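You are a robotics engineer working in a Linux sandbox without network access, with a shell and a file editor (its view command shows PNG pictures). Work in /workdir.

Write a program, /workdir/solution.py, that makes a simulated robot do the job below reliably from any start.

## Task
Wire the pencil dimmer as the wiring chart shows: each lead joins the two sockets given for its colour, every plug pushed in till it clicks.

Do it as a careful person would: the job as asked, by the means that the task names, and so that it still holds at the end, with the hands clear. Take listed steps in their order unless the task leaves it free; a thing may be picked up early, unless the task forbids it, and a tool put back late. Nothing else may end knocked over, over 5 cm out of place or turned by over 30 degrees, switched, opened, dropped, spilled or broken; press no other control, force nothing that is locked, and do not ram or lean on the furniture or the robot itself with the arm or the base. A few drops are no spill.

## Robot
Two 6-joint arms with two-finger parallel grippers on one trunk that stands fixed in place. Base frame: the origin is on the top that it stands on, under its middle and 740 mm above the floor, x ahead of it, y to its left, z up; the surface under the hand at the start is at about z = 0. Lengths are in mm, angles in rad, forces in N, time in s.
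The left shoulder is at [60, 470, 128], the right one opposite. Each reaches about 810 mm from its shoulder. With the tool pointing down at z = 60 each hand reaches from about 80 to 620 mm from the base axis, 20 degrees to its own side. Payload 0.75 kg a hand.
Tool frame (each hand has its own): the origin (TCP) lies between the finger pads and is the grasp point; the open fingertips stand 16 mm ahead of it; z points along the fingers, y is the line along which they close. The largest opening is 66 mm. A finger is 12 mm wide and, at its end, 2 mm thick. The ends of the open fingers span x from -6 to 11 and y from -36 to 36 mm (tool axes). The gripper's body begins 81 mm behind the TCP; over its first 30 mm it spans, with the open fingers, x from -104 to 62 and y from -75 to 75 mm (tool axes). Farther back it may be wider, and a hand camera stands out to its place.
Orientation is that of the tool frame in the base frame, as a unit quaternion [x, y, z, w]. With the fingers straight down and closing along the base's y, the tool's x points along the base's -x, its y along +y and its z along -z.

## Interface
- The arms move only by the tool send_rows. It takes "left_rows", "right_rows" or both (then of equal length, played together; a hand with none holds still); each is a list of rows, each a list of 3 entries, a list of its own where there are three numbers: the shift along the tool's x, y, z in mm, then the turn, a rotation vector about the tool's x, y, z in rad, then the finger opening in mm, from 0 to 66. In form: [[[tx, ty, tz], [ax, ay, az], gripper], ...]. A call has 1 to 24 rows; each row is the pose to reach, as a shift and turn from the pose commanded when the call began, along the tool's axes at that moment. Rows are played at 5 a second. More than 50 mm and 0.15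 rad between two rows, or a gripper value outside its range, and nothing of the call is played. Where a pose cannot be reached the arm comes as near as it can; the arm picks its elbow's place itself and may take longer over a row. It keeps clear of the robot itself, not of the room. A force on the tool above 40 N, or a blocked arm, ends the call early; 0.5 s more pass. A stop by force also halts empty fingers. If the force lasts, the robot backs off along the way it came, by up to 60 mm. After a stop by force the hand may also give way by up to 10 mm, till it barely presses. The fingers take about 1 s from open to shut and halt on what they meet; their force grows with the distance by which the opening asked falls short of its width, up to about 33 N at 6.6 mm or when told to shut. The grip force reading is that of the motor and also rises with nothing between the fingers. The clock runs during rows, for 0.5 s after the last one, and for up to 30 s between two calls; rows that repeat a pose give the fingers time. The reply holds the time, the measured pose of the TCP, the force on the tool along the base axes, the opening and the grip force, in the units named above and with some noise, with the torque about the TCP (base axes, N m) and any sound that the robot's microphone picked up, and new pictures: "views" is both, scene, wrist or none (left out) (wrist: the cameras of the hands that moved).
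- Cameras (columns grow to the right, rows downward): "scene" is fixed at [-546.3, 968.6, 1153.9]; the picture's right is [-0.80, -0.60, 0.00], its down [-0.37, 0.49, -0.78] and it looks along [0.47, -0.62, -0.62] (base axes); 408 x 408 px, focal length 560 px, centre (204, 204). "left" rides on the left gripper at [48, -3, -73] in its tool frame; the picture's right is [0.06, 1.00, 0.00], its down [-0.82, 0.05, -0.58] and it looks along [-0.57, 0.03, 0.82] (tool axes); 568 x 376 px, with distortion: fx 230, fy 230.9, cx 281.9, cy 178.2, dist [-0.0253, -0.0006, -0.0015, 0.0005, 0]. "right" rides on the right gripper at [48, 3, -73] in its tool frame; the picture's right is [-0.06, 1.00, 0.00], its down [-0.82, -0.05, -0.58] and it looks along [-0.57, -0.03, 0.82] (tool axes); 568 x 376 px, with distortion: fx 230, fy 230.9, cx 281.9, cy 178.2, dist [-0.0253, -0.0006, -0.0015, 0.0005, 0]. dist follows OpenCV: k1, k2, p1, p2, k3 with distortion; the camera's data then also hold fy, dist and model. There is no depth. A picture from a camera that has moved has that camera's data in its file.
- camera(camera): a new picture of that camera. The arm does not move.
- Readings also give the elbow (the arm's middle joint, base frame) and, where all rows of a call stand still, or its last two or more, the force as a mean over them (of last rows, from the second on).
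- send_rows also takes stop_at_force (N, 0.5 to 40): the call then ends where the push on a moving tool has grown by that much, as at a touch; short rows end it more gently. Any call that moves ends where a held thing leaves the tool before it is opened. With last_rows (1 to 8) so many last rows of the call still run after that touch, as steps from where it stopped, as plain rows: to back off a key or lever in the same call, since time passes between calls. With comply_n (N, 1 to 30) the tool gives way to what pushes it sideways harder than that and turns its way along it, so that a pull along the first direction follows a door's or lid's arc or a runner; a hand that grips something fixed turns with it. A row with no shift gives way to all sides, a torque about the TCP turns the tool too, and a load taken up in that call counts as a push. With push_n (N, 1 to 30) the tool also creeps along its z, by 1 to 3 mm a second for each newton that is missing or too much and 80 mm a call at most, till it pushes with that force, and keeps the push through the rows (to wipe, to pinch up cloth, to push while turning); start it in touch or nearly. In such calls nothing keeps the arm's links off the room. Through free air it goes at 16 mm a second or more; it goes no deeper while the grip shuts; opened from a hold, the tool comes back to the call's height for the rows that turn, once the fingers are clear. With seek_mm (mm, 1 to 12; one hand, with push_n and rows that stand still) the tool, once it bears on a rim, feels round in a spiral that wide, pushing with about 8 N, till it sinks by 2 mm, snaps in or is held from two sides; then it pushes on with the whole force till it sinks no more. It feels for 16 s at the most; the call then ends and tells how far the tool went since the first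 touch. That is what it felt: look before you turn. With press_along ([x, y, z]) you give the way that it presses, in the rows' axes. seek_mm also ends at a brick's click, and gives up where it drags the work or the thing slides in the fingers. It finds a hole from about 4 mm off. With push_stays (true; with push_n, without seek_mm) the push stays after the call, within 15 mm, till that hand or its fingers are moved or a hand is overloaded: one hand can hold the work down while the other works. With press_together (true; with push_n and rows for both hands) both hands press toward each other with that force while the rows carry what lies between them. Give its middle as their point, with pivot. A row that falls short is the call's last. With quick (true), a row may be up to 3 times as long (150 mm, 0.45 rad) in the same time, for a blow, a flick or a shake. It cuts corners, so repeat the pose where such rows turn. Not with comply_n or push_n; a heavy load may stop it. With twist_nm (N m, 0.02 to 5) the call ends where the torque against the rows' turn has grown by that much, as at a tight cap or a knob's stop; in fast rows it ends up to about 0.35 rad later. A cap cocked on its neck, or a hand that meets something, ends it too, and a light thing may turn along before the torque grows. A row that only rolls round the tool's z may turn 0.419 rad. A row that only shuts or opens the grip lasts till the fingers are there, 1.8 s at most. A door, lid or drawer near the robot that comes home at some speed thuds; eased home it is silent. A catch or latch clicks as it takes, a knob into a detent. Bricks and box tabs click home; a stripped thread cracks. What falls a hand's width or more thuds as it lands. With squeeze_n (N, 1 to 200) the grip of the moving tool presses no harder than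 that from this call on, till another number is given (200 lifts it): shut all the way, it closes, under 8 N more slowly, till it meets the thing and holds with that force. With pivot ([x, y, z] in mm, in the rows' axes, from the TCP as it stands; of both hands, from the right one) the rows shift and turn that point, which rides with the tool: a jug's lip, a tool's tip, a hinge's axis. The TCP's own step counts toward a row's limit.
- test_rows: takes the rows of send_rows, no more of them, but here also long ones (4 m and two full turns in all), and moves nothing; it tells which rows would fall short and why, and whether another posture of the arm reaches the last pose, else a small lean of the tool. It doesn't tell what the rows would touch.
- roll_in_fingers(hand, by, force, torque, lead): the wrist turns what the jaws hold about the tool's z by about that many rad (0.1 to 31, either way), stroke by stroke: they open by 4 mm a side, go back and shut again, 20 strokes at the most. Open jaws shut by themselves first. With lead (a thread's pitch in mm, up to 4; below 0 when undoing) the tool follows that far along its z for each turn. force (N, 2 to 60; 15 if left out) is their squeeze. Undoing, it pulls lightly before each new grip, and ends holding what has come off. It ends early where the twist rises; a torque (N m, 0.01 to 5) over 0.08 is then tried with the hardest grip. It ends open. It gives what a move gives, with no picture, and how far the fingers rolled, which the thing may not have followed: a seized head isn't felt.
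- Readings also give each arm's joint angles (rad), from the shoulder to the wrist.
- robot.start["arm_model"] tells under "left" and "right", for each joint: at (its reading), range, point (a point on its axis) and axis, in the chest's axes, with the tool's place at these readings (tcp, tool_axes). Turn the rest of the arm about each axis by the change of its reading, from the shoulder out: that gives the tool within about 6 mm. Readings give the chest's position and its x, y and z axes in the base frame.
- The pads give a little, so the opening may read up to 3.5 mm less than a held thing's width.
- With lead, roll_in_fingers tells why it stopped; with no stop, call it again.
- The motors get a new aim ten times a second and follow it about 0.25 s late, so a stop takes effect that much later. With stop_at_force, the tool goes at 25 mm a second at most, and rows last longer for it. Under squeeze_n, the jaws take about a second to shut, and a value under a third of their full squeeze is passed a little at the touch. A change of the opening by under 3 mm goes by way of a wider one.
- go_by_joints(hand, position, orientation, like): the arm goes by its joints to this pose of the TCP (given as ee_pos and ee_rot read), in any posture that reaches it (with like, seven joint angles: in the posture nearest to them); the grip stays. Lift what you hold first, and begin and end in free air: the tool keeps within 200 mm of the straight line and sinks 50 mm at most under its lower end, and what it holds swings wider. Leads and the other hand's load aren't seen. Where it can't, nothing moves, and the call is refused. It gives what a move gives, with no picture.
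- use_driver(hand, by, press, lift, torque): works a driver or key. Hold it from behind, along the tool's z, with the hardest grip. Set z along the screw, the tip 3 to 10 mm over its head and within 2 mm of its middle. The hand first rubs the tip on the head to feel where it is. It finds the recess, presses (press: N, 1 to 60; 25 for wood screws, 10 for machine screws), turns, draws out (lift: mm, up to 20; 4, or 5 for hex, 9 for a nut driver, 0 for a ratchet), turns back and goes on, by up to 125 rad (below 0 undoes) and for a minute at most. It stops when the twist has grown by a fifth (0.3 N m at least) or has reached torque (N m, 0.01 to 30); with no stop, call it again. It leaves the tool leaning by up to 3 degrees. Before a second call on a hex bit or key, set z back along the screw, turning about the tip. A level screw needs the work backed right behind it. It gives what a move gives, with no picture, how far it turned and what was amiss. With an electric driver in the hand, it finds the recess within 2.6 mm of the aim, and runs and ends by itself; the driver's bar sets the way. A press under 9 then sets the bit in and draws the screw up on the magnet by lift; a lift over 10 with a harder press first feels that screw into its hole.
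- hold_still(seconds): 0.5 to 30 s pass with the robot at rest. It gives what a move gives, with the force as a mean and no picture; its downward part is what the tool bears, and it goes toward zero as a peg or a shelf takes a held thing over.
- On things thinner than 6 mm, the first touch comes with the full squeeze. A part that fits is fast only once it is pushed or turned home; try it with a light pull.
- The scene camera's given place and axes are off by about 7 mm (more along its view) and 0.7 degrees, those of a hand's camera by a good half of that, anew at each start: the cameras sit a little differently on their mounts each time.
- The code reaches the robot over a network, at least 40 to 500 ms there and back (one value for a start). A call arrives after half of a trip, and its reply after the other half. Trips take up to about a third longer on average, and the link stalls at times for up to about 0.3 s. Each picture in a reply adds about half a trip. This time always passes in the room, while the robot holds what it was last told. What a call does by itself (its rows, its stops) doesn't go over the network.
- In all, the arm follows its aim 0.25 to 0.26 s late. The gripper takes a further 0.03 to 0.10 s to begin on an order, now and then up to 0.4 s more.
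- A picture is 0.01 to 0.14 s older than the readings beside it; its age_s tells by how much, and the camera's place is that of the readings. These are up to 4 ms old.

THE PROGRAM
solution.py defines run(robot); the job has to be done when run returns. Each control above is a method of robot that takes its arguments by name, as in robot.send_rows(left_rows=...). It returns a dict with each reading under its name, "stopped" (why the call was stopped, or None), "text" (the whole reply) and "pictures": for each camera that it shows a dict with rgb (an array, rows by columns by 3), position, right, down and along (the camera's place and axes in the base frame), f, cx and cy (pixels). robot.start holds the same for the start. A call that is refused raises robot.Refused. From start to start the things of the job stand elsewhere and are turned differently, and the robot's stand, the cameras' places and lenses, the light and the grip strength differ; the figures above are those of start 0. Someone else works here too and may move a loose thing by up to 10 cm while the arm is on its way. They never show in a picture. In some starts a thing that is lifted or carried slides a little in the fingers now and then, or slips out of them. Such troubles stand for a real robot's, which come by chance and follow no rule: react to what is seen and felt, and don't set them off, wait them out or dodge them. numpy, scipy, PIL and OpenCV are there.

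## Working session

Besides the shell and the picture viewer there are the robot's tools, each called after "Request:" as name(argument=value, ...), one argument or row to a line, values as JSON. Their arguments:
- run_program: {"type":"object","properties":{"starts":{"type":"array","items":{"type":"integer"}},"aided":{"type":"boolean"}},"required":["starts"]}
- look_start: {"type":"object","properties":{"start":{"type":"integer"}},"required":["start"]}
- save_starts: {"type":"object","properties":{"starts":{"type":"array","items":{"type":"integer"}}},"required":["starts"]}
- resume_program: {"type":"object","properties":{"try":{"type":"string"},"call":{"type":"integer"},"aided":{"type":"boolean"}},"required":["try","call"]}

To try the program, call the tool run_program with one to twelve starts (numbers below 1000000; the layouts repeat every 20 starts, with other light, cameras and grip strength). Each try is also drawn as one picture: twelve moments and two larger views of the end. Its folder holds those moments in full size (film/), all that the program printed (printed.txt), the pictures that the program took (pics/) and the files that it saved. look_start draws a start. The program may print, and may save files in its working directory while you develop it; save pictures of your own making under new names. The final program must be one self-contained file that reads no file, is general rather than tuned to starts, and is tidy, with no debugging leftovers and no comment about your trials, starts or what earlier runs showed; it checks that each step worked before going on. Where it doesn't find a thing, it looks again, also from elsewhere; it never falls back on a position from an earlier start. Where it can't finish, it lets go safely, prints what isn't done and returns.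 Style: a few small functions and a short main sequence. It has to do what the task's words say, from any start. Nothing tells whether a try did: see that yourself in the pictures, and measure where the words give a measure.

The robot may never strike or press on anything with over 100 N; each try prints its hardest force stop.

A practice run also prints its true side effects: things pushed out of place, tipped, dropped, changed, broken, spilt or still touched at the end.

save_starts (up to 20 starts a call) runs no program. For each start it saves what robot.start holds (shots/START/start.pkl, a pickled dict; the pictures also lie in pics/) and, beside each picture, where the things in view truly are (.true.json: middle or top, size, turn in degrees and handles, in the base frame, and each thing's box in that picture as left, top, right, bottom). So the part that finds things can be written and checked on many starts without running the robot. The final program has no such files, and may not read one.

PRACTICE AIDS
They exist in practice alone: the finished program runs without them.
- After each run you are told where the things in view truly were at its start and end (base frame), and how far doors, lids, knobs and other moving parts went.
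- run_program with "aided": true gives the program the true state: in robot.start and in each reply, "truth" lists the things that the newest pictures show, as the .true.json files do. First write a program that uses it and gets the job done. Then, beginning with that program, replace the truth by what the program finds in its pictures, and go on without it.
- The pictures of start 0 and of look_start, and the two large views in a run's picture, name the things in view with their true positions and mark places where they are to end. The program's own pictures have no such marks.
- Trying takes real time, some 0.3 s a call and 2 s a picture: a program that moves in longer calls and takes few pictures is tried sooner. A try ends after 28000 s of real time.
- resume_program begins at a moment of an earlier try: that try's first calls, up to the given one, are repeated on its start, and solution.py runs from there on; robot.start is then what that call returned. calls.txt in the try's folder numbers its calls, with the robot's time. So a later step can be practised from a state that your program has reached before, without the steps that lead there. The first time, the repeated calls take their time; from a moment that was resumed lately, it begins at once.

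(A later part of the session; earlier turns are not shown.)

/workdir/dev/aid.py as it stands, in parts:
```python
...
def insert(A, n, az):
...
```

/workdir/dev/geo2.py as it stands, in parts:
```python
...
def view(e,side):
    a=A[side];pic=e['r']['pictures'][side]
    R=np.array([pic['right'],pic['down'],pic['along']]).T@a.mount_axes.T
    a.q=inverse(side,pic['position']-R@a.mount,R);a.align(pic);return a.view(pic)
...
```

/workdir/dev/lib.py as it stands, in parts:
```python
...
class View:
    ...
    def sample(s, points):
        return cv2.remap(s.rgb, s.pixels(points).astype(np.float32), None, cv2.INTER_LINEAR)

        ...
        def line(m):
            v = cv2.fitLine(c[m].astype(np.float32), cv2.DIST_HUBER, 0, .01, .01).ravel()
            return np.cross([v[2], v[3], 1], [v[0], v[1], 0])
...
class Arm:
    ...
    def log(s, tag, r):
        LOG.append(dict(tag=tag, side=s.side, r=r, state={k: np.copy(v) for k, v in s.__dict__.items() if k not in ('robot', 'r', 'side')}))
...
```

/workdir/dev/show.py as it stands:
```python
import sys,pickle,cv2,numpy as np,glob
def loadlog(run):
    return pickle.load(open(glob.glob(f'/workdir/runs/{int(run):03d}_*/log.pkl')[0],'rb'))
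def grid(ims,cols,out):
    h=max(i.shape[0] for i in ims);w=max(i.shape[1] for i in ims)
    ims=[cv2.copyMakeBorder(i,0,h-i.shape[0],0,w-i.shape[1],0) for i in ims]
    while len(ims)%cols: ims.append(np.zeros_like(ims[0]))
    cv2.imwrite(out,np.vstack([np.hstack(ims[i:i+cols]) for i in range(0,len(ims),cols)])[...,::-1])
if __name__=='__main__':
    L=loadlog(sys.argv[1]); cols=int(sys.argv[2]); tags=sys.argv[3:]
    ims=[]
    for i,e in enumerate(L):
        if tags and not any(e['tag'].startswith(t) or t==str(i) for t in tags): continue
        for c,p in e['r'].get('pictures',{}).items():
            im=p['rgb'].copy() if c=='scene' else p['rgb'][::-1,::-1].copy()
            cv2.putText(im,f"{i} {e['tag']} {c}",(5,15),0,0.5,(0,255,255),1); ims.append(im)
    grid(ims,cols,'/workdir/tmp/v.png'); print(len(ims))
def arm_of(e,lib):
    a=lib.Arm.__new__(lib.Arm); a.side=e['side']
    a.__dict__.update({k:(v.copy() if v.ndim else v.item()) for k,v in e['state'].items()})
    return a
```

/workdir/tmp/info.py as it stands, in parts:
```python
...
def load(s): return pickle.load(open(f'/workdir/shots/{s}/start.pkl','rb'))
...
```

View /workdir/start0/pics/000_scene.png

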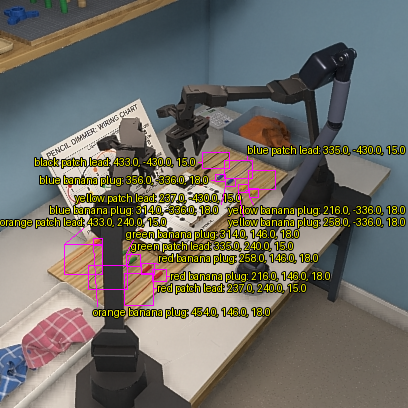

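```bash
cd /workdir && python3 dev/show.py 9 3 obs hover over && ls runs/009_start0 && cut -c1-220 runs/009_start0/notes.txt | head -150
```

```text
17
calls.txt
film
film.png
log.pkl
notes.txt
pics
printed.txt
solution.py
  align left 9 [ 1  2  3  4  5  7  8  9 10] px 4.11 -> 0.03 moved [-0.11 -2.41 -2.39] [-0.72 -0.72  1.19]
  align right 12 [ 1  2  3  4  5  6  7  8  9 10 11 12] px 8.63 -> 0.04 moved [-0.82  7.28  7.35] [ 0.95 -1.47 -3.97]
0 park r 2.1 hand [ -47.69 -225.86  174.15] lag [  2. -10.  11.  -4.  -8.   2.] F [9.8 6.9 7.1] w 65.9
1 cal l 3.4 hand [-26.72 122.32 155.2 ] lag [  1.  19. -16.  -5.   5.   1.] F [-14.   24.1 -11.4] w 65.9
  align left 10 [ 1  2  5  6  7  8  9 10 11 12] px 1.11 -> 0.03 moved [-1.56  0.58 -0.04] [ 0.16 -0.1   0.02]
3 cal l 6.8 hand [-19.58 100.01 117.31] lag [  1.   4.  18.  -3. -12.   6.] F [-7.3 13.9 -3.3] w 65.9
  align left 11 [ 1  2  3  4  5  6  8  9 10 11 12] px 0.59 -> 0.04 moved [ 0.2  -2.33  0.13] [ 0.24 -0.18  0.03]
5 cal l 10.4 hand [-89.2  100.3   78.22] lag [ -2. -28.   7.   2.  -8.  -6.] F [  3.6 -20.7   0.3] w 65.9
  align left 9 [ 1  2  3  7  8  9 10 11 12] px 0.17 -> 0.05 moved [ 0.39  0.14 -0.38] [-0.04 -0.12 -0.06]
7 cal l 13.6 hand [ -1.36 151.35  93.97] lag [  1.  21. -22.  -2.  12.  -6.] F [-17.5  17.6  -4.9] w 65.9
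  align left 7 [ 1  3  4  7  8  9 10] px 0.16 -> 0.02 moved [0.11 0.29 0.25] [-0.07  0.01 -0.  ]
9 cal l 16.8 hand [  0.07 188.63  81.28] lag [  1. -25.   7.   1.  -5.  -9.] F [ 12.7 -10.7  -1.1] w 65.9
  align left 4 [1 2 7 8] px 0.15 -> 0.02 moved [ 0.11 -0.17 -0.13] [ 0.02 -0.03 -0.07]
tips [-41.99   1.81  88.05] [ 3.   -0.08 15.32]
11 park l 20.6 hand [-36.77 420.99 165.49] lag [-4. -9.  1. 12.  8.  1.] F [10.4 -8.1  3.1] w 65.9
12 cal r 22.3 hand [ -21.12 -103.91  152.24] lag [  6.  15. -12.  -1.   1.   9.] F [-11.8 -11.1  -7. ] w 65.9
  align right 10 [ 1  2  5  6  7  8  9 10 11 12] px 3.68 -> 0.04 moved [ 4.32 -0.71  0.09] [-0.22 -0.09  0.02]
14 cal r 25.5 hand [-18.09 -99.98 104.23] lag [  5. -17.   2.  -3.   2.   1.] F [11.6 10.9  3.4] w 65.9
  align right 12 [ 1  2  3  4  5  6  7  8  9 10 11 12] px 3.05 -> 0.06 moved [-4.46 -2.42  0.08] [0.13 0.29 0.  ]
16 cal r 29.0 hand [-88.06 -99.77  88.47] lag [  3. -14.   9.   1.  -8.   2.] F [ 5.9 11.8  1.7] w 65.9
  align right 9 [ 4  5  6  7  8  9 10 11 12] px 2.85 -> 0.05 moved [-4.11 -0.67  0.54] [0.21 0.22 0.36]
18 cal r 32.3 hand [  -1.47 -151.05   92.02] lag [ 3. 10. -8. -4.  1.  7.] F [-13.5  -5.4  -3. ] w 65.9
  align right 6 [ 3  4  6 10 11 12] px 0.81 -> 0.02 moved [ 0.36 -0.37 -0.54] [-0.06 -0.03  0.04]
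20 cal r 35.5 hand [  -0.08 -188.92   87.46] lag [  0. -17.   6.  -4. -10.   9.] F [12.1  2.2 -0.4] w 65.9
  align right 4 [ 5  6 11 12] px 0.10 -> 0.03 moved [-0.3   0.29 -0.09] [-0.08 -0.06 -0.02]
tips [-43.61  -5.28  94.9 ] [ 2.98  0.78 16.68]
22 park r 39.4 hand [ -38.29 -232.64  163.05] lag [ 12. -11. -10. -12.   4.   4.] F [-0.7 -0.7 -9.1] w 65.9
23 obs l 42.3 hand [-120.37  136.13  154.23] lag [ -1.  19.  -7.  -7. -18.   9.] F [-3.5 12.9 -2.4] w 65.9
24 pre r 45.6 hand [  73.61 -243.03   92.4 ] lag [ 5.  8. -9. -7. -6. 18.] F [-11.5  -1.4  -1.6] w 30.0
25 hover r 47.1 hand [  77.96 -240.52   26.91] lag [-2.  9.  5. -4. -9.  4.] F [ 3.2 -0.1  5.3] w 30.0
  align right 2 [ 6 12] px 0.14 -> 0.01 moved [-0.01 -0.03  0.02] [-0.02 -0.05  0.04]
27 down r 48.2 hand [  76.59 -240.4     0.23] lag [ -3.   3.  10.  -8. -11.   6.] F [ 2.9 -0.5  4.6] w 30.0
28 down r 49.1 hand [  76.96 -240.96  -10.87] lag [  1.   1.  12.  -9. -16.   4.] F [ 4.  -0.4  5.2] w 30.0
29 down r 50.0 hand [  75.94 -242.07  -17.26] lag [  3.   3.   7. -15. -13.   6.] F [ 3.2 -0.4  5.2] w 30.0
30 down r 50.9 hand [  77.4  -242.53  -18.29] lag [  4.   4.  -8. -12. -12.   7.] F [-13.1  -1.2   3.4] w 30.0
31 shut r 52.1 hand [  78.11 -242.54  -18.49] lag [  3.   3.  -6. -11. -11.   8.] F [-11.15  -0.2    3.08] w 10.9
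32 lift r 53.2 hand [  73.54 -240.62   31.12] lag [  0. -28.  -9. -13.   1.  16.] F [-3.   0.8 -8. ] w 10.9
33 high r 54.9 hand [  60.67 -241.31  209.35] lag [  8. -19. -22. -16.   4.  15.] F [-0.9  2.  -7.7] w 10.9
  align left 8 [ 1  2  3  4  8  9 10 11] px 0.19 -> 0.03 moved [ 0.03 -0.05 -0.25] [ 0.01  0.03 -0.  ]
TRUTH obs [(array([  60., -240.,  211.]), array([0.11, 0.66, 0.74]), 91), (array([ 121., -240.,  -10.]), array([ 0.42,  0.76, -0.49]), 59)] (array([  67., -303.,  106.]), 210.0)
35 high r 58.3 hand [ -20.76 -153.1   231.16] lag [ 13.  13. -11. -12.   5.   5.] F [ -8.9  -9.2 -10. ] w 10.9
  align left 8 [ 1  2  3  4  8  9 10 11] px 0.05 -> 0.04 moved [-0.05 -0.04  0.12] [0.01 0.02 0.01]
TRUTH obs [(array([ -21., -154.,  231.]), array([-0.68,  0.27, -0.68]), 48), (array([  92., -206.,    1.]), array([ 0.27, -0.11, -0.96]), 18)] (array([  48., -194.,  153.]), 256.0)
37 high r 61.7 hand [  3.26 -61.16 226.16] lag [ 11. -12.   6. -13.  -7.   3.] F [8.3 9.1 6.2] w 10.9
  align left 8 [ 1  2  3  4  8  9 10 11] px 0.04 -> 0.04 moved [0.03 0.02 0.02] [ 0.01 -0.   -0.01]
TRUTH obs [(array([  4., -61., 225.]), array([ 0.,  0., -1.]), 1), (array([  69., -151.,   22.]), array([ 0.07, -0.52, -0.85]), 31)] (array([ 45., -96., 168.]), 268.0)
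  align left 8 [ 1  2  3  4  8  9 10 11] px 0.05 -> 0.04 moved [-0.01 -0.    0.01] [ 0.    0.01 -0.  ]
TRUTH x [(array([  3., -61., 225.]), array([-0.04,  0.  , -1.  ]), 1), (array([  69., -151.,   22.]), array([ 0.07, -0.52, -0.85]), 31)] (array([ 44., -96., 168.]), 268.0)
  align left 8 [ 1  2  3  4  8  9 10 11] px 0.04 -> 0.04 moved [ 0.02 -0.02 -0.01] [ 0.  0. -0.]
TRUTH x [(array([  3., -61., 225.]), array([-0.04,  0.  , -1.  ]), 1), (array([  69., -151.,   22.]), array([ 0.07, -0.52, -0.85]), 31)] (array([ 44., -96., 168.]), 268.0)
  align left 8 [ 1  2  3  4  8  9 10 11] px 0.04 -> 0.04 moved [ 0.02 -0.02 -0.02] [ 0.  0. -0.]
TRUTH x [(array([  3., -61., 225.]), array([-0.04,  0.  , -1.  ]), 1), (array([  69., -151.,   22.]), array([ 0.07, -0.52, -0.85]), 31)] (array([ 44., -96., 168.]), 268.0)
  align left 8 [ 1  2  3  4  8  9 10 11] px 0.06 -> 0.04 moved [ 0.03 -0.02  0.05] [-0.01  0.   -0.  ]
TRUTH x [(array([  3., -61., 225.]), array([-0.04,  0.  , -1.  ]), 1), (array([  69., -151.,   22.]), array([ 0.07, -0.52, -0.85]), 31)] (array([ 44., -96., 168.]), 268.0)
43 high r 65.1 hand [ -1.99 -61.79 231.81] lag [ -2.  18. -18.   3.  13.  -2.] F [-8.7 -9.1 -9.3] w 10.9
  align left 8 [ 1  2  3  4  8  9 10 11] px 0.12 -> 0.04 moved [-0.08  0.03 -0.05] [-0.    0.04  0.02]
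TRUTH obs [(array([ -2., -63., 231.]), array([-0.37, -0.29, -0.88]), 28), (array([  69., -150.,   22.]), array([ 0.08, -0.54, -0.84]), 33)] (array([ 48., -91., 167.]), 267.0)
45 high r 67.9 hand [  2.95 -60.99 228.25] lag [  7.  -8.   6. -19.  -6.  14.] F [ 8.  10.7  3.6] w 10.9
  align left 8 [ 1  2  3  4  8  9 10 11] px 0.05 -> 0.04 moved [-0.03 -0.02 -0.04] [-0.01  0.01  0.01]
TRUTH obs [(array([  3., -62., 227.]), array([ 0.19,  0.19, -0.96]), 16), (array([  67., -150.,   23.]), array([ 0.11, -0.46, -0.88]), 29)] (array([  38., -102.,  170.]), 269.0)
47 high r 69.7 hand [ 31.71 -34.07 202.1 ] lag [  4.  17. -17.   7.  10.   1.] F [ -4.9 -12.   -6.6] w 10.9
  align left 8 [ 1  2  3  4  8  9 10 11] px 0.07 -> 0.05 moved [ 0.03 -0.02 -0.04] [-0.01  0.    0.03]
TRUTH obs [(array([ 32., -35., 201.]), array([ 0.,  0., -1.]), 0), (array([  70., -154.,   18.]), array([-0.15, -0.72, -0.68]), 48)] (array([ 68., -86., 152.]), 244.0)
49 high r 71.5 hand [ 32.29 -29.3  115.92] lag [-2.  9.  5.  2. -5. -9.] F [1.8 3.3 4.8] w 10.9
  align left 8 [ 1  2  3  4  8  9 10 11] px 0.06 -> 0.04 moved [-0.03 -0.06 -0.04] [-0.01 -0.02 -0.01]
TRUTH obs [(array([ 33., -30., 114.]), array([ 0.03,  0.  , -1.  ]), 1), (array([  74., -171.,    7.]), array([-0.38, -0.91, -0.19]), 81)] (array([ 94., -75.,  91.]), 157.0)
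51 over r 72.9 hand [ 34.66 -27.34  59.63] lag [ -2.   7.  13.  -2. -10.  -2.] F [2.1 1.8 6.3] w 10.9
  align right 4 [1 2 3 4] px 0.87 -> 0.14 moved [-0.47 -0.59 -0.4 ] [ 0.09  0.17 -0.21]
53 z14 r 74.2 hand [ 31.69 -26.89  43.64] lag [-6.  9.  9.  5. -6. -7.] F [0.  3.  5.3] w 10.9
54 z8 r 75.1 hand [ 32.76 -28.75  36.86] lag [-1. 11.  9. -4.  3. -0.] F [0.8 3.4 5. ] w 10.9
55 z3 r 76.0 hand [ 32.98 -28.76  30.89] lag [ 4.  9. 12. -6.  2.  1.] F [2.6 2.5 4.5] w 10.9
56 z0 r 76.9 hand [ 31.88 -28.86  28.21] lag [  1.  13.  11. -13.  -2.  11.] F [0.6 2.7 5. ] w 10.9
57 z-3 r 77.8 hand [ 32.65 -28.89  25.83] lag [ 0. 14.  9.  4.  3. -2.] F [-0.6  1.3  7.8] w 10.9
58 z-8 r 78.6 hand [ 32.74 -28.79  25.41] lag [ -0.  27.  11. -12.  -6.  21.] F [-3.1 -0.4 12.4] w 10.9
59 seek r 83.7 hand [ 34.22 -28.44  14.03] lag [0. 0. 0. 0. 0. 0.] F [-4.56 -2.62 13.95] w 10.9 the right tool went since the first touch: [1.3, 0.2, -11.2] stopped in row 2 (right hand): it sank and bears again, or is h
60 relax r 84.6 hand [ 34.22 -28.44  14.03] lag [0. 0. 0. 0. 0. 0.] F [-2.89 -2.22  0.01] w 10.9
61 open r 85.7 hand [ 34.2  -28.42  14.13] lag [ 1.  1. -1.  3.  2. -3.] F [-2.07 -1.31 -0.33] w 30.0
62 back r 87.0 hand [-19.45 -49.13  77.11] lag [ 13. -12.   2.  12.  17.  -0.] F [ 6.7 11.2 -3.6] w 30.0
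  align left 7 [ 1  2  3  8  9 10 11] px 0.12 -> 0.04 moved [-0.13 -0.07  0.  ] [-0.01 -0.01 -0.03]
TRUTH obs [] (array([ 95., -64.,  34.]), 59.0)
64 up r 90.1 hand [-101.05 -222.13  144.69] lag [  0.   1. -18.   4.  11.   6.] F [-0.8  1.5 -8.7] w 30.0
65 pre r 93.6 hand [ -21.58 -242.3    95.41] lag [  4.   9.   4.  -6. -10.  24.] F [0.2 0.  6.5] w 30.0
66 hover r 95.0 hand [ -19.18 -240.59   26.69] lag [ -4.   5.  14.   4. -16.  -0.] F [2.7 0.4 6.9] w 30.0
  align right 1 [12] px 0.20 -> 0.00 moved [-0.01 -0.1  -0.11] [-0.03 -0.    0.  ]
68 down r 96.2 hand [ -23.03 -241.93   -0.32] lag [  1.   7.   5.  -8. -13.  14.] F [2.2 0.4 5.5] w 30.0
69 down r 97.1 hand [ -22.33 -241.83  -12.65] lag [  6.   1.   7.  -8. -13.  12.] F [ 3.4 -1.9  5.7] w 30.0
70 down r 98.0 hand [ -22.52 -241.66  -17.79] lag [  5.   1.   7.  -7. -17.  11.] F [ 4.6 -1.7  6.7] w 30.0
71 down r 98.8 hand [ -21.   -242.14  -18.91] lag [  3. -13.   1.  -8. -13.   8.] F [-0.2 -0.6 -1.9] w 30.0
72 shut r 100.1 hand [ -20.8  -242.13  -18.81] lag [  3. -13.   2.  -8. -13.   7.] F [-0.65  0.57 -0.71] w 10.9
73 lift r 101.3 hand [ -23.92 -240.21   35.42] lag [  0. -21. -12. -18.   3.  20.] F [-2.3 -0.5 -8.3] w 10.9
74 turn r 103.6 hand [ -34.88 -201.98   71.98] lag [ 11.  -8. -20. -16.  14.  18.] F [-0.3 -0.9 -8.4] w 10.9
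75 turn r 105.8 hand [ -33.68 -152.29   70.24] lag [  3.  15. -15.  -8.  10.  -0.] F [ -6.2 -13.2  -1.6] w 10.9
76 over r 106.7 hand [ -31.73 -149.84   56.12] lag [-2. 15.  1.  0. -1. -1.] F [1.4 3.  4.9] w 10.9
  align right 2 [ 6 12] px 0.75 -> 0.02 moved [0.05 0.59 0.05] [ 0.05 -0.12 -0.03]
78 z14 r 107.9 hand [ -30.08 -148.62   40.55] lag [-1.  9.  9. -5. -4.  3.] F [1.5 3.8 5.3] w 10.9
79 z8 r 108.8 hand [ -30.74 -150.27   34.49] lag [ 0. 15.  1. -2.  3. -2.] F [1.2 3.7 4.5] w 10.9
80 z3 r 109.6 hand [ -30.2  -149.16   30.1 ] lag [ 1. 11. -9. -0.  5.  4.] F [ -6.1 -12.7   0.4] w 10.9
81 z0 r 110.5 hand [ -30.87 -150.43   25.95] lag [ 2. 13.  4. -0.  0.  1.] F [0.4 4.2 4.6] w 10.9
82 z-3 r 111.4 hand [ -31.62 -151.1    23.75] lag [ 3. 14. -6.  0.  2.  6.] F [-3.3 -3.6  3.2] w 10.9
83 z-8 r 112.2 hand [ -31.85 -151.13   20.54] lag [  1.  16.   4.   1. -10.  10.] F [1.2 2.  8.2] w 10.9
84 z-14 r 113.1 hand [ -31.88 -151.06   14.8 ] lag [ -0.  19.   6.   2. -12.   7.] F [-0.6  3.2 13. ] w 10.9
85 z-20 r 114.0 hand [ -31.7  -151.18   10.07] lag [  0.  24.   4.   2. -12.   9.] F [-1.2  3.1 14.2] w 10.9 heard: snap
86 relax r 114.9 hand [ -31.69 -151.19   10.07] lag [-0.  0. -0.  1.  0.  1.] F [0.8 1.1 2. ] w 10.9
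87 open r 116.0 hand [ -31.9  -151.08    9.97] lag [-1. -0. -0.  0.  0.  1.] F [0.55 0.77 0.85] w 29.6
88 back r 117.3 hand [-51.18 -97.89  78.56] lag [  2.   9. -19.   4.  14. -12.] F [ -4.6 -14.   -1.4] w 29.6
89 park r 120.8 hand [ -38.05 -231.53  165.62] lag [  0. -10.  -1.   1.   1.   0.] F [8.7 6.8 5.8] w 29.6
  align left 7 [ 1  2  3  8  9 10 11] px 0.05 -> 0.03 moved [ 0.03 -0.07 -0.14] [ 0.   -0.02 -0.02]
TRUTH obs [(array([ -32., -150.,   10.]), array([ 0.,  0., -1.]), 1), (array([  19., -221.,  -18.]), array([0.95, 0.3 , 0.  ]), 90)] (array([ -70., -209.,   21.]), 57.0)
91 obs r 124.0 hand [-116.93  -60.75  147.15] lag [ 11. -11.   4.  -4.  -4.   7.] F [ 6.6 10.1  5.3] w 29.6
92 open r 125.7 hand [-119.06  -59.59  147.18] lag [  1. -10.   2.   1.  -2.  -1.] F [6.09 8.72 4.51] w 65.9
93 park l 128.6 hand [-37.24 421.34 169.45] lag [ -3.  -6.  11.   9.  -5. -13.] F [11.  -7.3  3.8] w 65.9
94 pre l 132.1 hand [-77.49 242.74 103.48] lag [ -0.  26.   9.  -1. -15.  -3.] F [ 0.4 -0.6  6.3] w 30.0
95 hover l 134.0 hand [-77.27 238.81  33.77] lag [  2.  25.  15. -26. -20.  29.] F [ 0.6 -1.   6.2] w 30.0
  align left 2 [1 7] px 1.08 -> 0.00 moved [ 0.23 -0.3   0.47] [-0.05 -0.06 -0.  ]
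97 down l 135.2 hand [-76.92 241.63   7.9 ] lag [  2.  28.  15. -30. -15.  35.] F [0.9 0.3 6.7] w 30.0
98 down l 136.1 hand [-77.6  243.08  -6.48] lag [ -3.  30.   8. -19. -11.  23.] F [1.2 0.8 5. ] w 30.0
99 down l 137.0 hand [-77.36 242.63 -11.94] lag [ -3.  34.   6. -27. -13.  33.] F [ 2.1 -0.2  4.9] w 30.0
100 down l 137.8 hand [-77.77 242.67 -16.02] lag [ -2.  30.   5. -34. -17.  37.] F [-1.5  1.5  5.3] w 30.0
101 shut l 139.1 hand [-76.42 241.83 -15.66] lag [ -4.  28.   4. -12. -16.  19.] F [0.58 0.49 5.65] w 10.5
102 lift l 140.2 hand [-80.74 245.    38.77] lag [ -0.   3. -12.  -1.  -4.  14.] F [-0.1 -0.7 -9.1] w 10.5
103 turn l 143.1 hand [-33.96 201.03  87.5 ] lag [-2. 19. -3.  9. -7. -2.] F [-8.1 13.  -4.1] w 10.5
104 turn l 145.6 hand [ 31.26 153.51  78.63] lag [ -4.  22.  -0.  17. -11. -11.] F [-5.5 14.6  0.2] w 10.5
  align right 8 [ 2  3  5  7  8  9 10 11] px 0.44 -> 0.08 moved [ 0.16 -0.07  0.5 ] [ 0.06 -0.03  0.06]
TRUTH obs [(array([-84., 233., -16.]), array([-0.97,  0.11, -0.22]), 77), (array([ 34., 153.,  78.]), array([-0.04, -0.04, -1.  ]), 1)] (array([ 30., 208.,  53.]), 124.0)
106 over l 146.7 hand [ 30.87 148.99  64.6 ] lag [ -1.  19.  16.   5. -17. -13.] F [ 2.1 -1.8  6. ] w 10.5
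108 z14 l 147.9 hand [ 27.79 150.62  36.86] lag [ -1.  22.  11.   6. -16. -12.] F [ 0.5 -3.   5.2] w 10.5
109 z8 l 148.8 hand [ 27.46 150.77  31.12] lag [ -1.  24.   8.   9. -14. -15.] F [ 1.1 -2.6  5.8] w 10.5
110 z3 l 149.9 hand [ 27.98 150.39  26.42] lag [ -1.  24.   6.   8. -12.  -6.] F [ 1.4 -3.9  6.6] w 10.5
111 z0 l 150.7 hand [ 28.62 149.29  25.05] lag [  0.  23.  -3.   8. -13. -12.] F [-4.7 15.5  2.7] w 10.5
112 z-3 l 151.6 hand [ 29.75 149.74  22.77] lag [ -0.  24.   8.   6. -12.  -6.] F [ 0.6 -2.3  5.7] w 10.5
113 z-8 l 152.5 hand [ 29.76 149.65  19.56] lag [ -2.  26.  10.   7. -15.  -8.] F [-0.6 -0.8  8.2] w 10.5
114 z-14 l 153.3 hand [ 29.78 149.49  15.87] lag [ -0.  33.   7.   3. -15. -13.] F [ 0.  -1.8 11.2] w 10.5
115 z-20 l 154.2 hand [ 29.95 149.26  14.32] lag [  3.  39.   8.  -2. -22. -11.] F [-3.6  0.  15.3] w 10.5
116 z-24 l 155.1 hand [ 29.93 149.46  10.4 ] lag [  5.  40.   5. -10. -21. -11.] F [-3.7 -3.4 16.5] w 10.5 heard: snap
117 relax l 156.0 hand [ 29.93 149.57  10.5 ] lag [ 0.  0. -0. -0. -0. -4.] F [ 1.   2.9 -3.5] w 10.5
118 open l 157.5 hand [ 30.15 149.48  10.81] lag [-0. -0.  2. -0. -2. -3.] F [-0.09  1.34  0.18] w 29.6
119 back l 158.8 hand [-29.35 141.62  67.73] lag [  2. -23.  -7.  -2.  -3.   4.] F [ 0.8 -0.1 -7.8] w 29.6
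  align right 8 [ 2  3  5  7  8  9 10 11] px 0.14 -> 0.08 moved [-0.05 -0.21  0.02] [-0.    0.05  0.  ]
TRUTH obs [(array([-82., 230., -17.]), array([-0.99,  0.11, -0.04]), 86), (array([ 32., 150.,  10.]), array([-0.04,  0.  , -1.  ]), 1)] (array([ 36., 208.,  10.]), 56.0)
```

View /workdir/tmp/v.png

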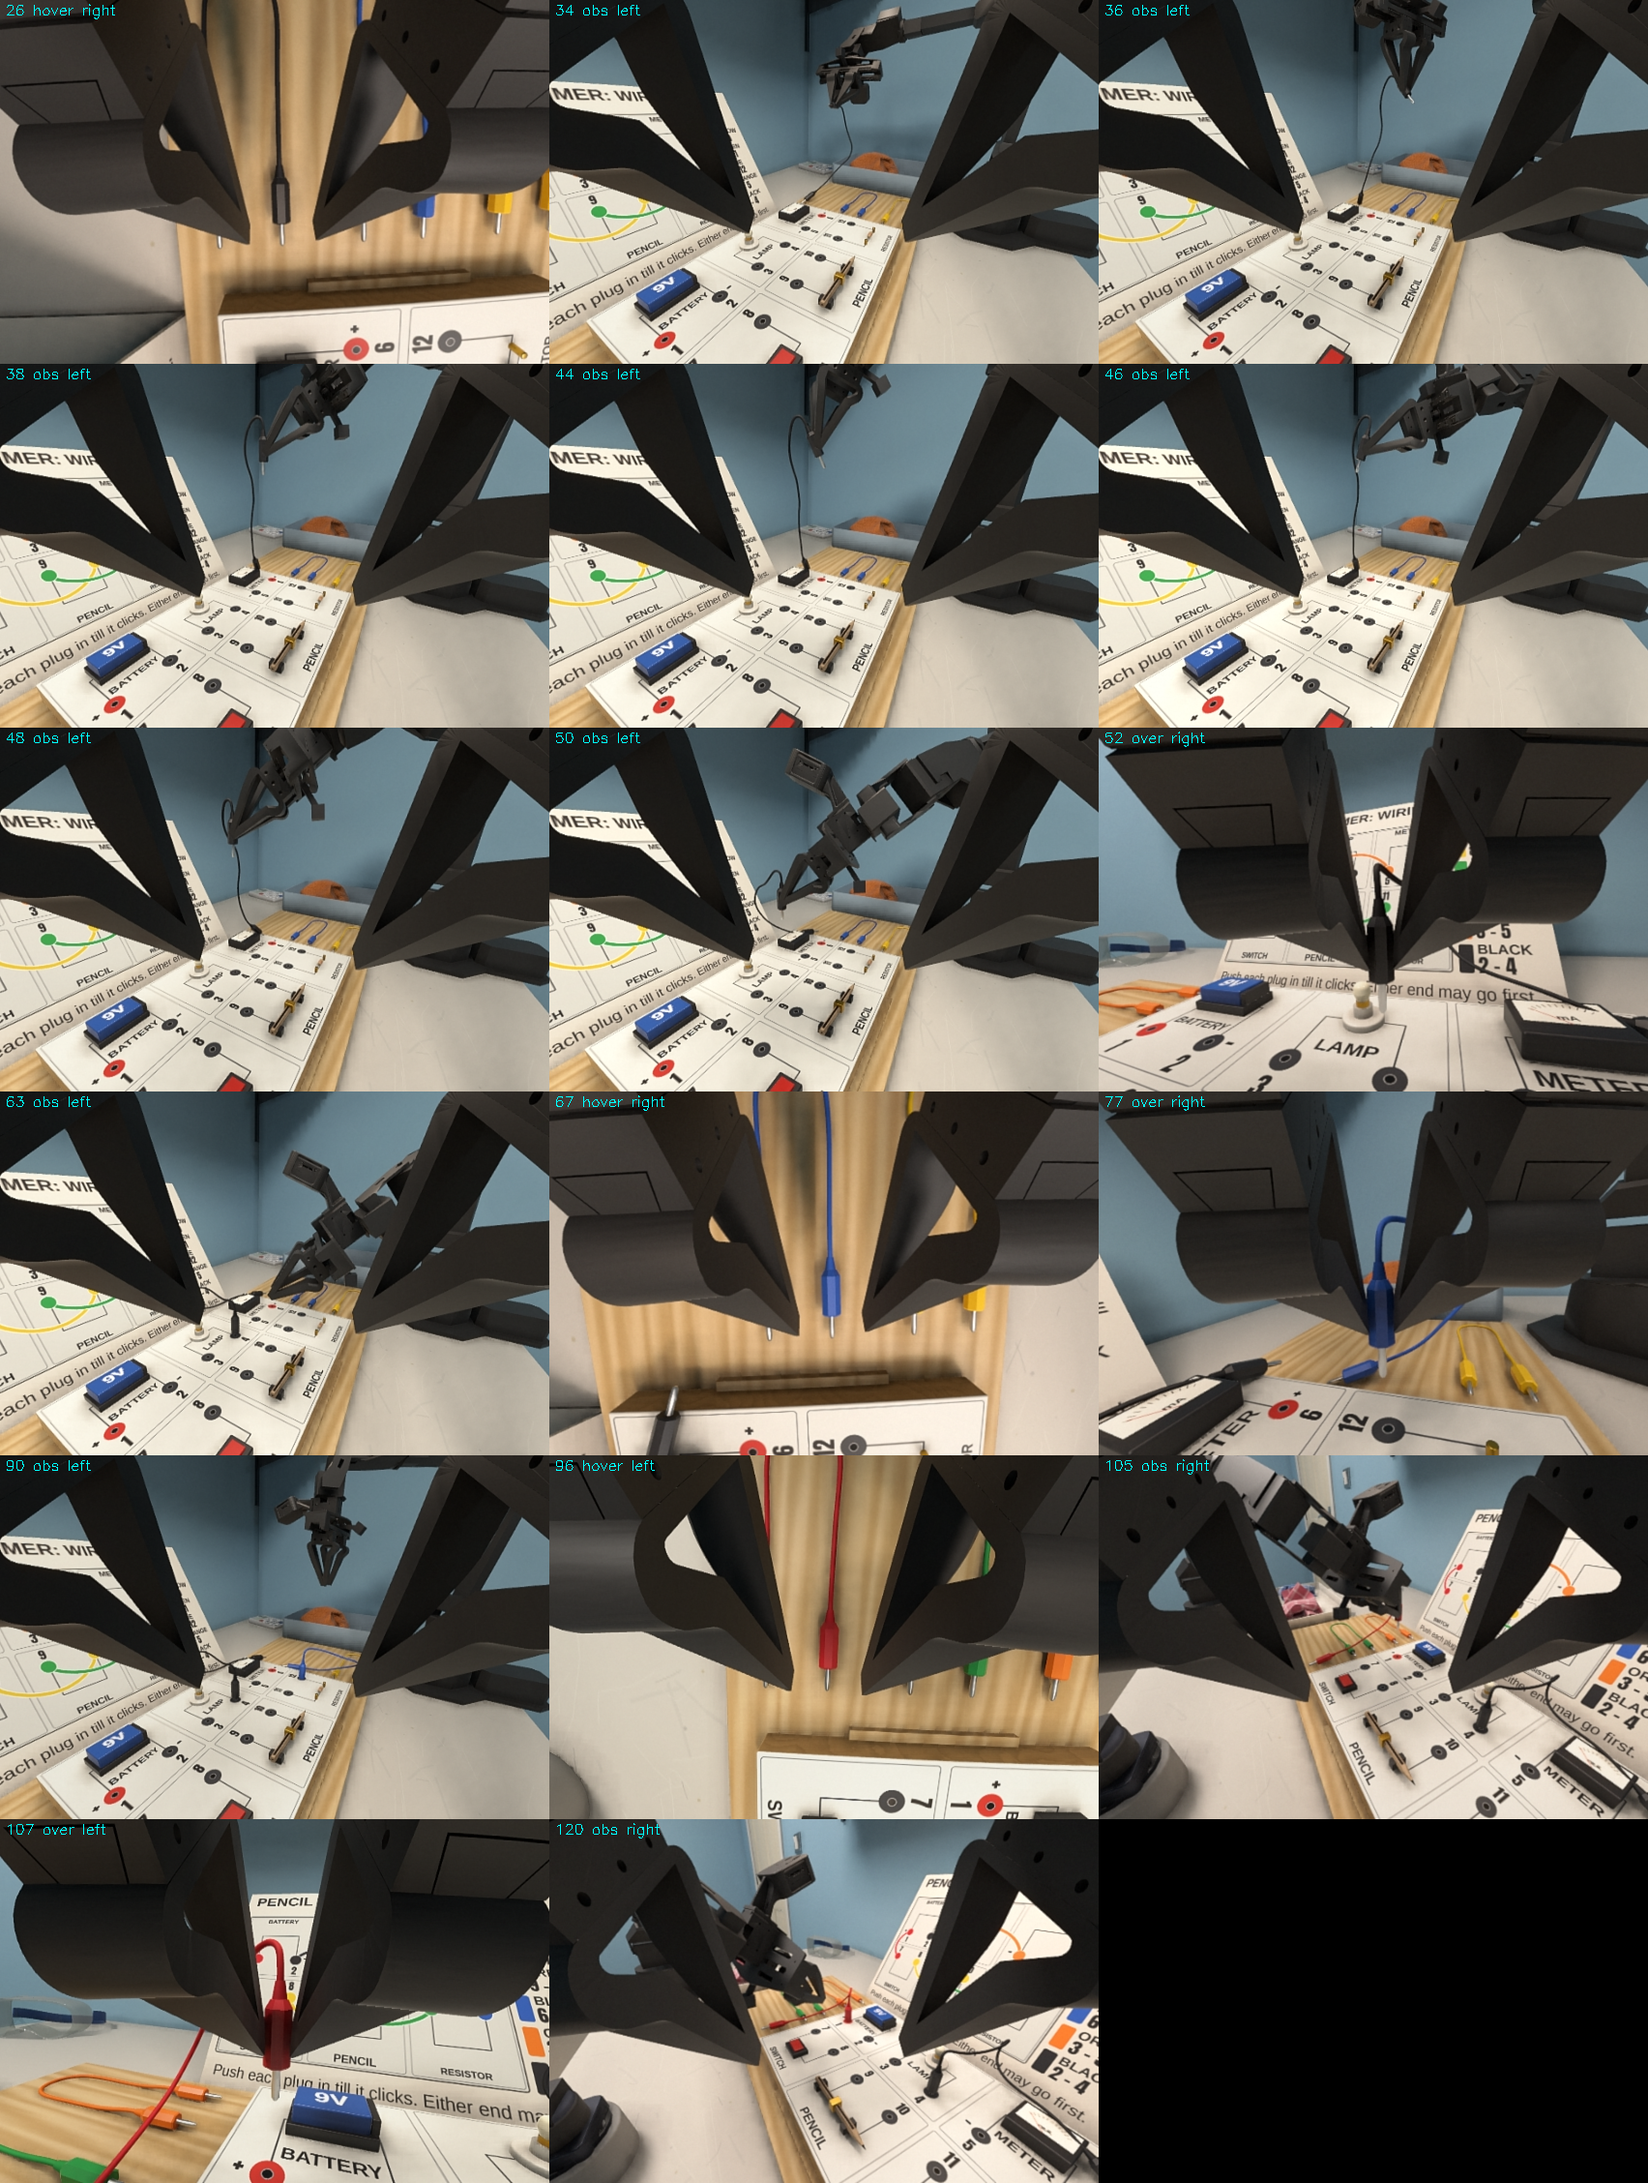

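```bash
cd /workdir && ls -la --time-style=full-iso runs/004_start*/ runs/003_start0 runs/005_start0 | cut -c30- | head -70; for d in runs/004_start*; do ls -la --time-style=full-iso $d/pics | cut -c30- | sed -n '4p;$p'; done; python3 - <<'E'
import json,glob
for s in (0,7,13):
    t=json.load(open(glob.glob(f'shots/{s}/pics/*scene.true.json')[0]))
    for x in (t if isinstance(t,list) else t.get('things',t)):
        if s==0 or 'plug' not in x['name'] and 'lead' not in x['name']: print(s,str(x)[:330])
E
```

```text
 4096 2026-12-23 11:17:20.008366906 +0000 .
 4096 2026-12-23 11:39:30.376307160 +0000 ..
  397 1970-01-01 00:00:00.000000000 +0000 calls.txt
 4096 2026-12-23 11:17:19.992366906 +0000 film
61322 1970-01-01 00:00:00.000000000 +0000 film.png
95942 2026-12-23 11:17:10.824367318 +0000 log.pkl
 4096 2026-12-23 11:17:10.780083416 +0000 pics
 4079 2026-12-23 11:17:10.036367353 +0000 printed.txt
 4066 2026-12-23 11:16:15.382705154 +0000 solution.py



 4096 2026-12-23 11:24:08.812348547 +0000 .
 4096 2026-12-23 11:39:30.376307160 +0000 ..
 1950 1970-01-01 00:00:00.000000000 +0000 calls.txt
 4096 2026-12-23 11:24:08.800348547 +0000 film
44996 1970-01-01 00:00:00.000000000 +0000 film.png
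15834 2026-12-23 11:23:54.740349179 +0000 log.pkl
 4096 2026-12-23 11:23:51.096341068 +0000 pics
15489 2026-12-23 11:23:54.692349181 +0000 printed.txt
 5428 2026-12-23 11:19:22.119375855 +0000 solution.py



 4096 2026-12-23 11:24:38.000347236 +0000 .
 4096 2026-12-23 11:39:30.376307160 +0000 ..
 1965 1970-01-01 00:00:00.000000000 +0000 calls.txt
 4096 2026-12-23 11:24:37.980347237 +0000 film
56644 1970-01-01 00:00:00.000000000 +0000 film.png
15707 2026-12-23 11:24:20.728348012 +0000 log.pkl
 4096 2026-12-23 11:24:17.249576063 +0000 pics
15501 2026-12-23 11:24:20.684464670 +0000 printed.txt
 5428 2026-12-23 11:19:20.765361466 +0000 solution.py



 4096 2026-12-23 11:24:00.032348941 +0000 .
 4096 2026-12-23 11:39:30.376307160 +0000 ..
 1946 1970-01-01 00:00:00.000000000 +0000 calls.txt
 4096 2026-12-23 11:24:00.020348942 +0000 film
69047 1970-01-01 00:00:00.000000000 +0000 film.png
16870 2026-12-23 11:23:45.760349582 +0000 log.pkl
 4096 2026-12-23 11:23:42.046814776 +0000 pics
15809 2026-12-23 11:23:45.696389674 +0000 printed.txt
 5428 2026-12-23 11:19:21.730650509 +0000 solution.py



096 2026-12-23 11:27:54.268338422 +0000 .
096 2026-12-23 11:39:30.376307160 +0000 ..
 18 1970-01-01 00:00:00.000000000 +0000 calls.txt
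096 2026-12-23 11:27:54.260338422 +0000 film
380 1970-01-01 00:00:00.000000000 +0000 film.png
698 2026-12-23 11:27:49.640338630 +0000 log.pkl
370 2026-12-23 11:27:49.645572557 +0000 notes.txt
096 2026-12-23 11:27:47.770744682 +0000 pics
972 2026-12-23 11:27:49.645572557 +0000 printed.txt
081 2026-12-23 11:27:47.413959728 +0000 solution.py
73 1970-01-01 00:00:00.000000000 +0000 000_left.json
46 1970-01-01 00:00:00.000000000 +0000 121_left.png
73 1970-01-01 00:00:00.000000000 +0000 000_left.json
11 1970-01-01 00:00:00.000000000 +0000 123_left.png
75 1970-01-01 00:00:00.000000000 +0000 000_left.json
72 1970-01-01 00:00:00.000000000 +0000 120_left.png
0 {'name': 'red patch lead', 'centre': [237.0, 240.0, 15.0], 'corners': [[222.0, 291.0, 14.0], [216.0, 173.0, 18.0], [258.0, 173.0, 18.0], [253.0, 291.0, 14.0]], 'top_z': 18.0, 'box': [124, 273, 153, 305]}
0 {'name': 'red banana plug', 'centre': [216.0, 146.0, 18.0], 'size': [12.0, 12.0, 51.0], 'yaw': 178.0, 'tilt': 90, 'foot_top_z': [12.0, 24.0], 'box': [152, 269, 166, 281]}
0 {'name': 'red banana plug', 'centre': [258.0, 146.0, 18.0], 'size': [12.0, 12.0, 51.0], 'yaw': 178.0, 'tilt': 90, 'foot_top_z': [12.0, 24.0], 'box': [141, 263, 154, 274]}
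0 {'name': 'yellow patch lead', 'centre': [237.0, -430.0, 15.0], 'corners': [[216.0, -363.0, 18.0], [222.0, -481.0, 14.0], [253.0, -481.0, 14.0], [258.0, -363.0, 18.0]], 'top_z': 18.0, 'box': [248, 170, 275, 189]}
0 {'name': 'yellow banana plug', 'centre': [216.0, -336.0, 18.0], 'size': [12.0, 12.0, 51.0], 'yaw': 178.0, 'tilt': 90, 'foot_top_z': [12.0, 24.0], 'box': [249, 188, 258, 197]}
0 {'name': 'yellow banana plug', 'centre': [258.0, -336.0, 18.0], 'size': [12.0, 12.0, 51.0], 'yaw': 178.0, 'tilt': 90, 'foot_top_z': [12.0, 24.0], 'box': [238, 184, 248, 192]}
0 {'name': 'green patch lead', 'centre': [335.0, 240.0, 15.0], 'corners': [[320.0, 291.0, 14.0], [314.0, 173.0, 18.0], [356.0, 173.0, 18.0], [351.0, 291.0, 14.0]], 'top_z': 18.0, 'box': [88, 265, 127, 289]}
0 {'name': 'green banana plug', 'centre': [314.0, 146.0, 18.0], 'size': [12.0, 12.0, 51.0], 'yaw': 178.0, 'tilt': 90, 'foot_top_z': [12.0, 24.0], 'box': [126, 254, 140, 266]}
0 {'name': 'green banana plug', 'centre': [356.0, 146.0, 18.0], 'size': [12.0, 12.0, 51.0], 'yaw': 178.0, 'tilt': 90, 'foot_top_z': [12.0, 24.0]}
0 {'name': 'blue patch lead', 'centre': [335.0, -430.0, 15.0], 'corners': [[314.0, -363.0, 18.0], [319.0, -481.0, 14.0], [351.0, -481.0, 14.0], [356.0, -363.0, 18.0]], 'top_z': 18.0, 'box': [224, 160, 252, 178]}
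0 {'name': 'blue banana plug', 'centre': [314.0, -336.0, 18.0], 'size': [12.0, 12.0, 51.0], 'yaw': 178.0, 'tilt': 90, 'foot_top_z': [12.0, 24.0], 'box': [225, 178, 235, 186]}
0 {'name': 'blue banana plug', 'centre': [356.0, -336.0, 18.0], 'size': [12.0, 12.0, 51.0], 'yaw': 178.0, 'tilt': 90, 'foot_top_z': [12.0, 24.0], 'box': [215, 174, 225, 181]}
0 {'name': 'orange patch lead', 'centre': [433.0, 240.0, 15.0], 'corners': [[417.0, 291.0, 14.0], [412.0, 173.0, 18.0], [454.0, 173.0, 18.0], [448.0, 291.0, 14.0]], 'top_z': 18.0, 'box': [64, 244, 102, 274]}
0 {'name': 'orange banana plug', 'centre': [412.0, 146.0, 18.0], 'size': [12.0, 12.0, 51.0], 'yaw': 178.0, 'tilt': 90, 'foot_top_z': [12.0, 24.0]}
0 {'name': 'orange banana plug', 'centre': [454.0, 146.0, 18.0], 'size': [12.0, 12.0, 51.0], 'yaw': 178.0, 'tilt': 90, 'foot_top_z': [12.0, 24.0], 'box': [93, 238, 102, 245]}
0 {'name': 'black patch lead', 'centre': [433.0, -430.0, 15.0], 'corners': [[412.0, -363.0, 18.0], [417.0, -481.0, 14.0], [448.0, -481.0, 14.0], [454.0, -363.0, 18.0]], 'top_z': 18.0, 'box': [202, 152, 229, 168]}
```

```bash
cd /workdir && mkdir -p src && cat runs/009_start0/calls.txt | head -8 && ls runs/009_start0/pics | head -12 && python3 - <<'E'
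import pickle
L=pickle.load(open('runs/009_start0/log.pkl','rb'))
print(L[59]['r']['text']); print(L[59]['r']['stopped']); print(L[85]['r']['text']); print(L[2]['r']['text']); print({k:v for k,v in L[2]['r']['pictures']['left'].items() if k!='rgb'})
s=pickle.load(open('shots/0/start.pkl','rb'))
print(s['arm_model']['left'])
E
cat runs/009_start0/printed.txt | cut -c1-300 | head -20; nproc; free -m
```

```text
1 2.1 s send_rows
2 3.4 s send_rows
3 3.6 s camera
4 6.8 s send_rows
5 6.9 s camera
6 10.4 s send_rows
7 10.5 s camera
8 13.6 s send_rows
000_left.json
000_left.png
000_right.json
000_right.png
000_scene.json
000_scene.png
003_left.json
003_left.png
006_left.json
006_left.png
008_left.json
008_left.png
time_s: 83.7
left_ee_pos: [215.0, 46.6, 203.7]
left_ee_rot: [0.519, 0.803, -0.155, 0.247]
left_force: [-1.8, 4.0, -4.1]
left_mean force: [-0.54, 2.08, 0.66]
left_wrist_torque: [-0.36, -0.14, -0.03]
left_grip_width: 65.9
left_gripper_force: 0.0
left_joint angles: [1.248, -0.044, 0.0, 1.819, -0.091, 0.782, 0.147]
left_elbow: [75.0, 426.0, 430.1]
right_ee_pos: [369.6, -134.2, 62.8]
right_ee_rot: [-0.184, 0.885, 0.053, 0.423]
right_force: [-3.6, -2.7, 0.9]
right_mean force: [-4.56, -2.62, 13.95]
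right_wrist_torque: [0.0, -0.06, 0.16]
right_grip_width: 10.9
right_gripper_force: 33.2
right_joint angles: [1.051, 0.218, 0.0, 2.166, -1.543, 0.532, 1.965]
right_elbow: [120.9, -363.1, 408.0]
right joints allow a turn about the tool's z of: [1.047, -4.887]
the right tool went since the first touch: [1.3, 0.2, -11.2]
chest position: [0.2, -0.3, 128.1]
chest axes: [[1.0, 0.0, 0.0001], [0.0, 1.0, 0.0], [-0.0001, 0.0, 1.0]]
stopped in row 2 (right hand): it sank and bears again, or is held from two sides; the commanded pose is now the measured one
stopped in row 2 (right hand): it sank and bears again, or is held from two sides; the commanded pose is now the measured one
time_s: 114.0
left_ee_pos: [215.2, 46.1, 204.8]
left_ee_rot: [0.518, 0.804, -0.155, 0.247]
left_force: [0.5, 0.8, -0.6]
left_wrist_torque: [-0.05, -0.04, 0.0]
left_grip_width: 65.9
left_gripper_force: 0.1
left_joint angles: [1.248, -0.044, 0.0, 1.813, -0.091, 0.785, 0.147]
left_elbow: [75.0, 426.0, 430.1]
right_ee_pos: [302.9, -243.0, 61.2]
right_ee_rot: [0.5, 0.759, -0.258, 0.329]
right_force: [-1.2, 3.1, 14.2]
right_wrist_torque: [-0.41, 0.25, -0.23]
right_grip_width: 10.9
right_gripper_force: 32.5
right_joint angles: [1.087, 0.438, 0.0, 1.789, -0.579, 1.59, 2.45]
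right_elbow: [143.9, -308.9, 373.9]
right joints allow a turn about the tool's z of: [0.524, -5.411]
chest position: [0.2, -0.3, 128.1]
chest axes: [[1.0, 0.0, 0.0001], [0.0, 1.0, -0.0001], [-0.0001, 0.0001, 1.0]]
heard: snap
taken
{'position': array([271.4,  27.2, 286.4]), 'right': array([-0.0397,  0.999 ,  0.0157]), 'down': array([0.8663, 0.0266, 0.4988]), 'along': array([ 0.498 ,  0.0333, -0.8666]), 'f': 230.0, 'cx': 281.9, 'cy': 178.2, 'fy': 230.9, 'dist': array([-0.0253, -0.0006, -0.0015,  0.0005,  0.    ]), 'model': 'radial', 'age_s': 0.03}
{'at': [0.9245, 0.40666, 0.0, 0.9985, 0.0014, 1.74742, 0.92293], 'range': [[-3.05433, 3.05433], [-1.81514, 1.22173], [0.0, 0.0], [0.03491, 3.10669], [-3.05433, 3.05433], [-1.8326, 2.19911], [-3.05433, 3.05433]], 'point': [[60.0, 470.0, -48.0], [60.0, 470.0, 0.0], [60.0, 470.0, 0.0], [164.4, 331.6, 252.0], [283.2, 174.1, 285.0], [342.6, 95.4, 301.5], [341.8, 96.2, 196.7]], 'axis': [[0.0, 0.0, -1.0], [0.7983, 0.6023, 0.0], [0.0, 0.0, 0.0], [0.7983, 0.6023, 0.0], [-0.594, 0.7874, -0.1648], [0.7984, 0.6021, -0.0014], [0.0077, -0.0079, 0.9999]], 'slides': [False, False, False, False, False, False, False], 'tcp': [341.1, 97.0, 101.7], 'tool_axes': [[-1.0, 0.001, 0.0069], [0.001, 1.0, 0.0079], [-0.0069, 0.0079, -0.9999]]}
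2
               total        used        free      shared  buff/cache   available
Mem:            3984         347        3696          13         130        3637
Swap:              0           0           0
```

```bash
cd /workdir && cat > tmp/t1.py <<'E'
import sys; sys.path.insert(0,'dev')
from show import *; import lib
L=loadlog(9)
ims=[]
for i in (2,15,4,13):
    e=L[i]; a=arm_of(e,lib); v=a.view(e['r']['pictures'][e['side']])
    x,y=np.meshgrid(np.arange(140,-140,-.5),np.arange(200,-200,-.5),indexing='ij')
    im=v.sample(np.dstack([x,y,0*x])).copy()
    for k in range(-120,121,20): cv2.line(im,(0,(140-k)*2),(8,(140-k)*2),(255,0,0)); cv2.putText(im,str(k),(10,(140-k)*2+4),0,.35,(255,0,0))
    for k in range(-180,181,20): cv2.line(im,((200-k)*2,0),((200-k)*2,8),(255,0,0)); cv2.putText(im,str(k),((200-k)*2-10,18),0,.35,(255,0,0))
    cv2.putText(im,str(v.place.round()),(300,550),0,.5,(255,0,0)); ims.append(im)
grid(ims,2,'tmp/v.png')
E
python3 tmp/t1.py
```

```text
(no output)
```

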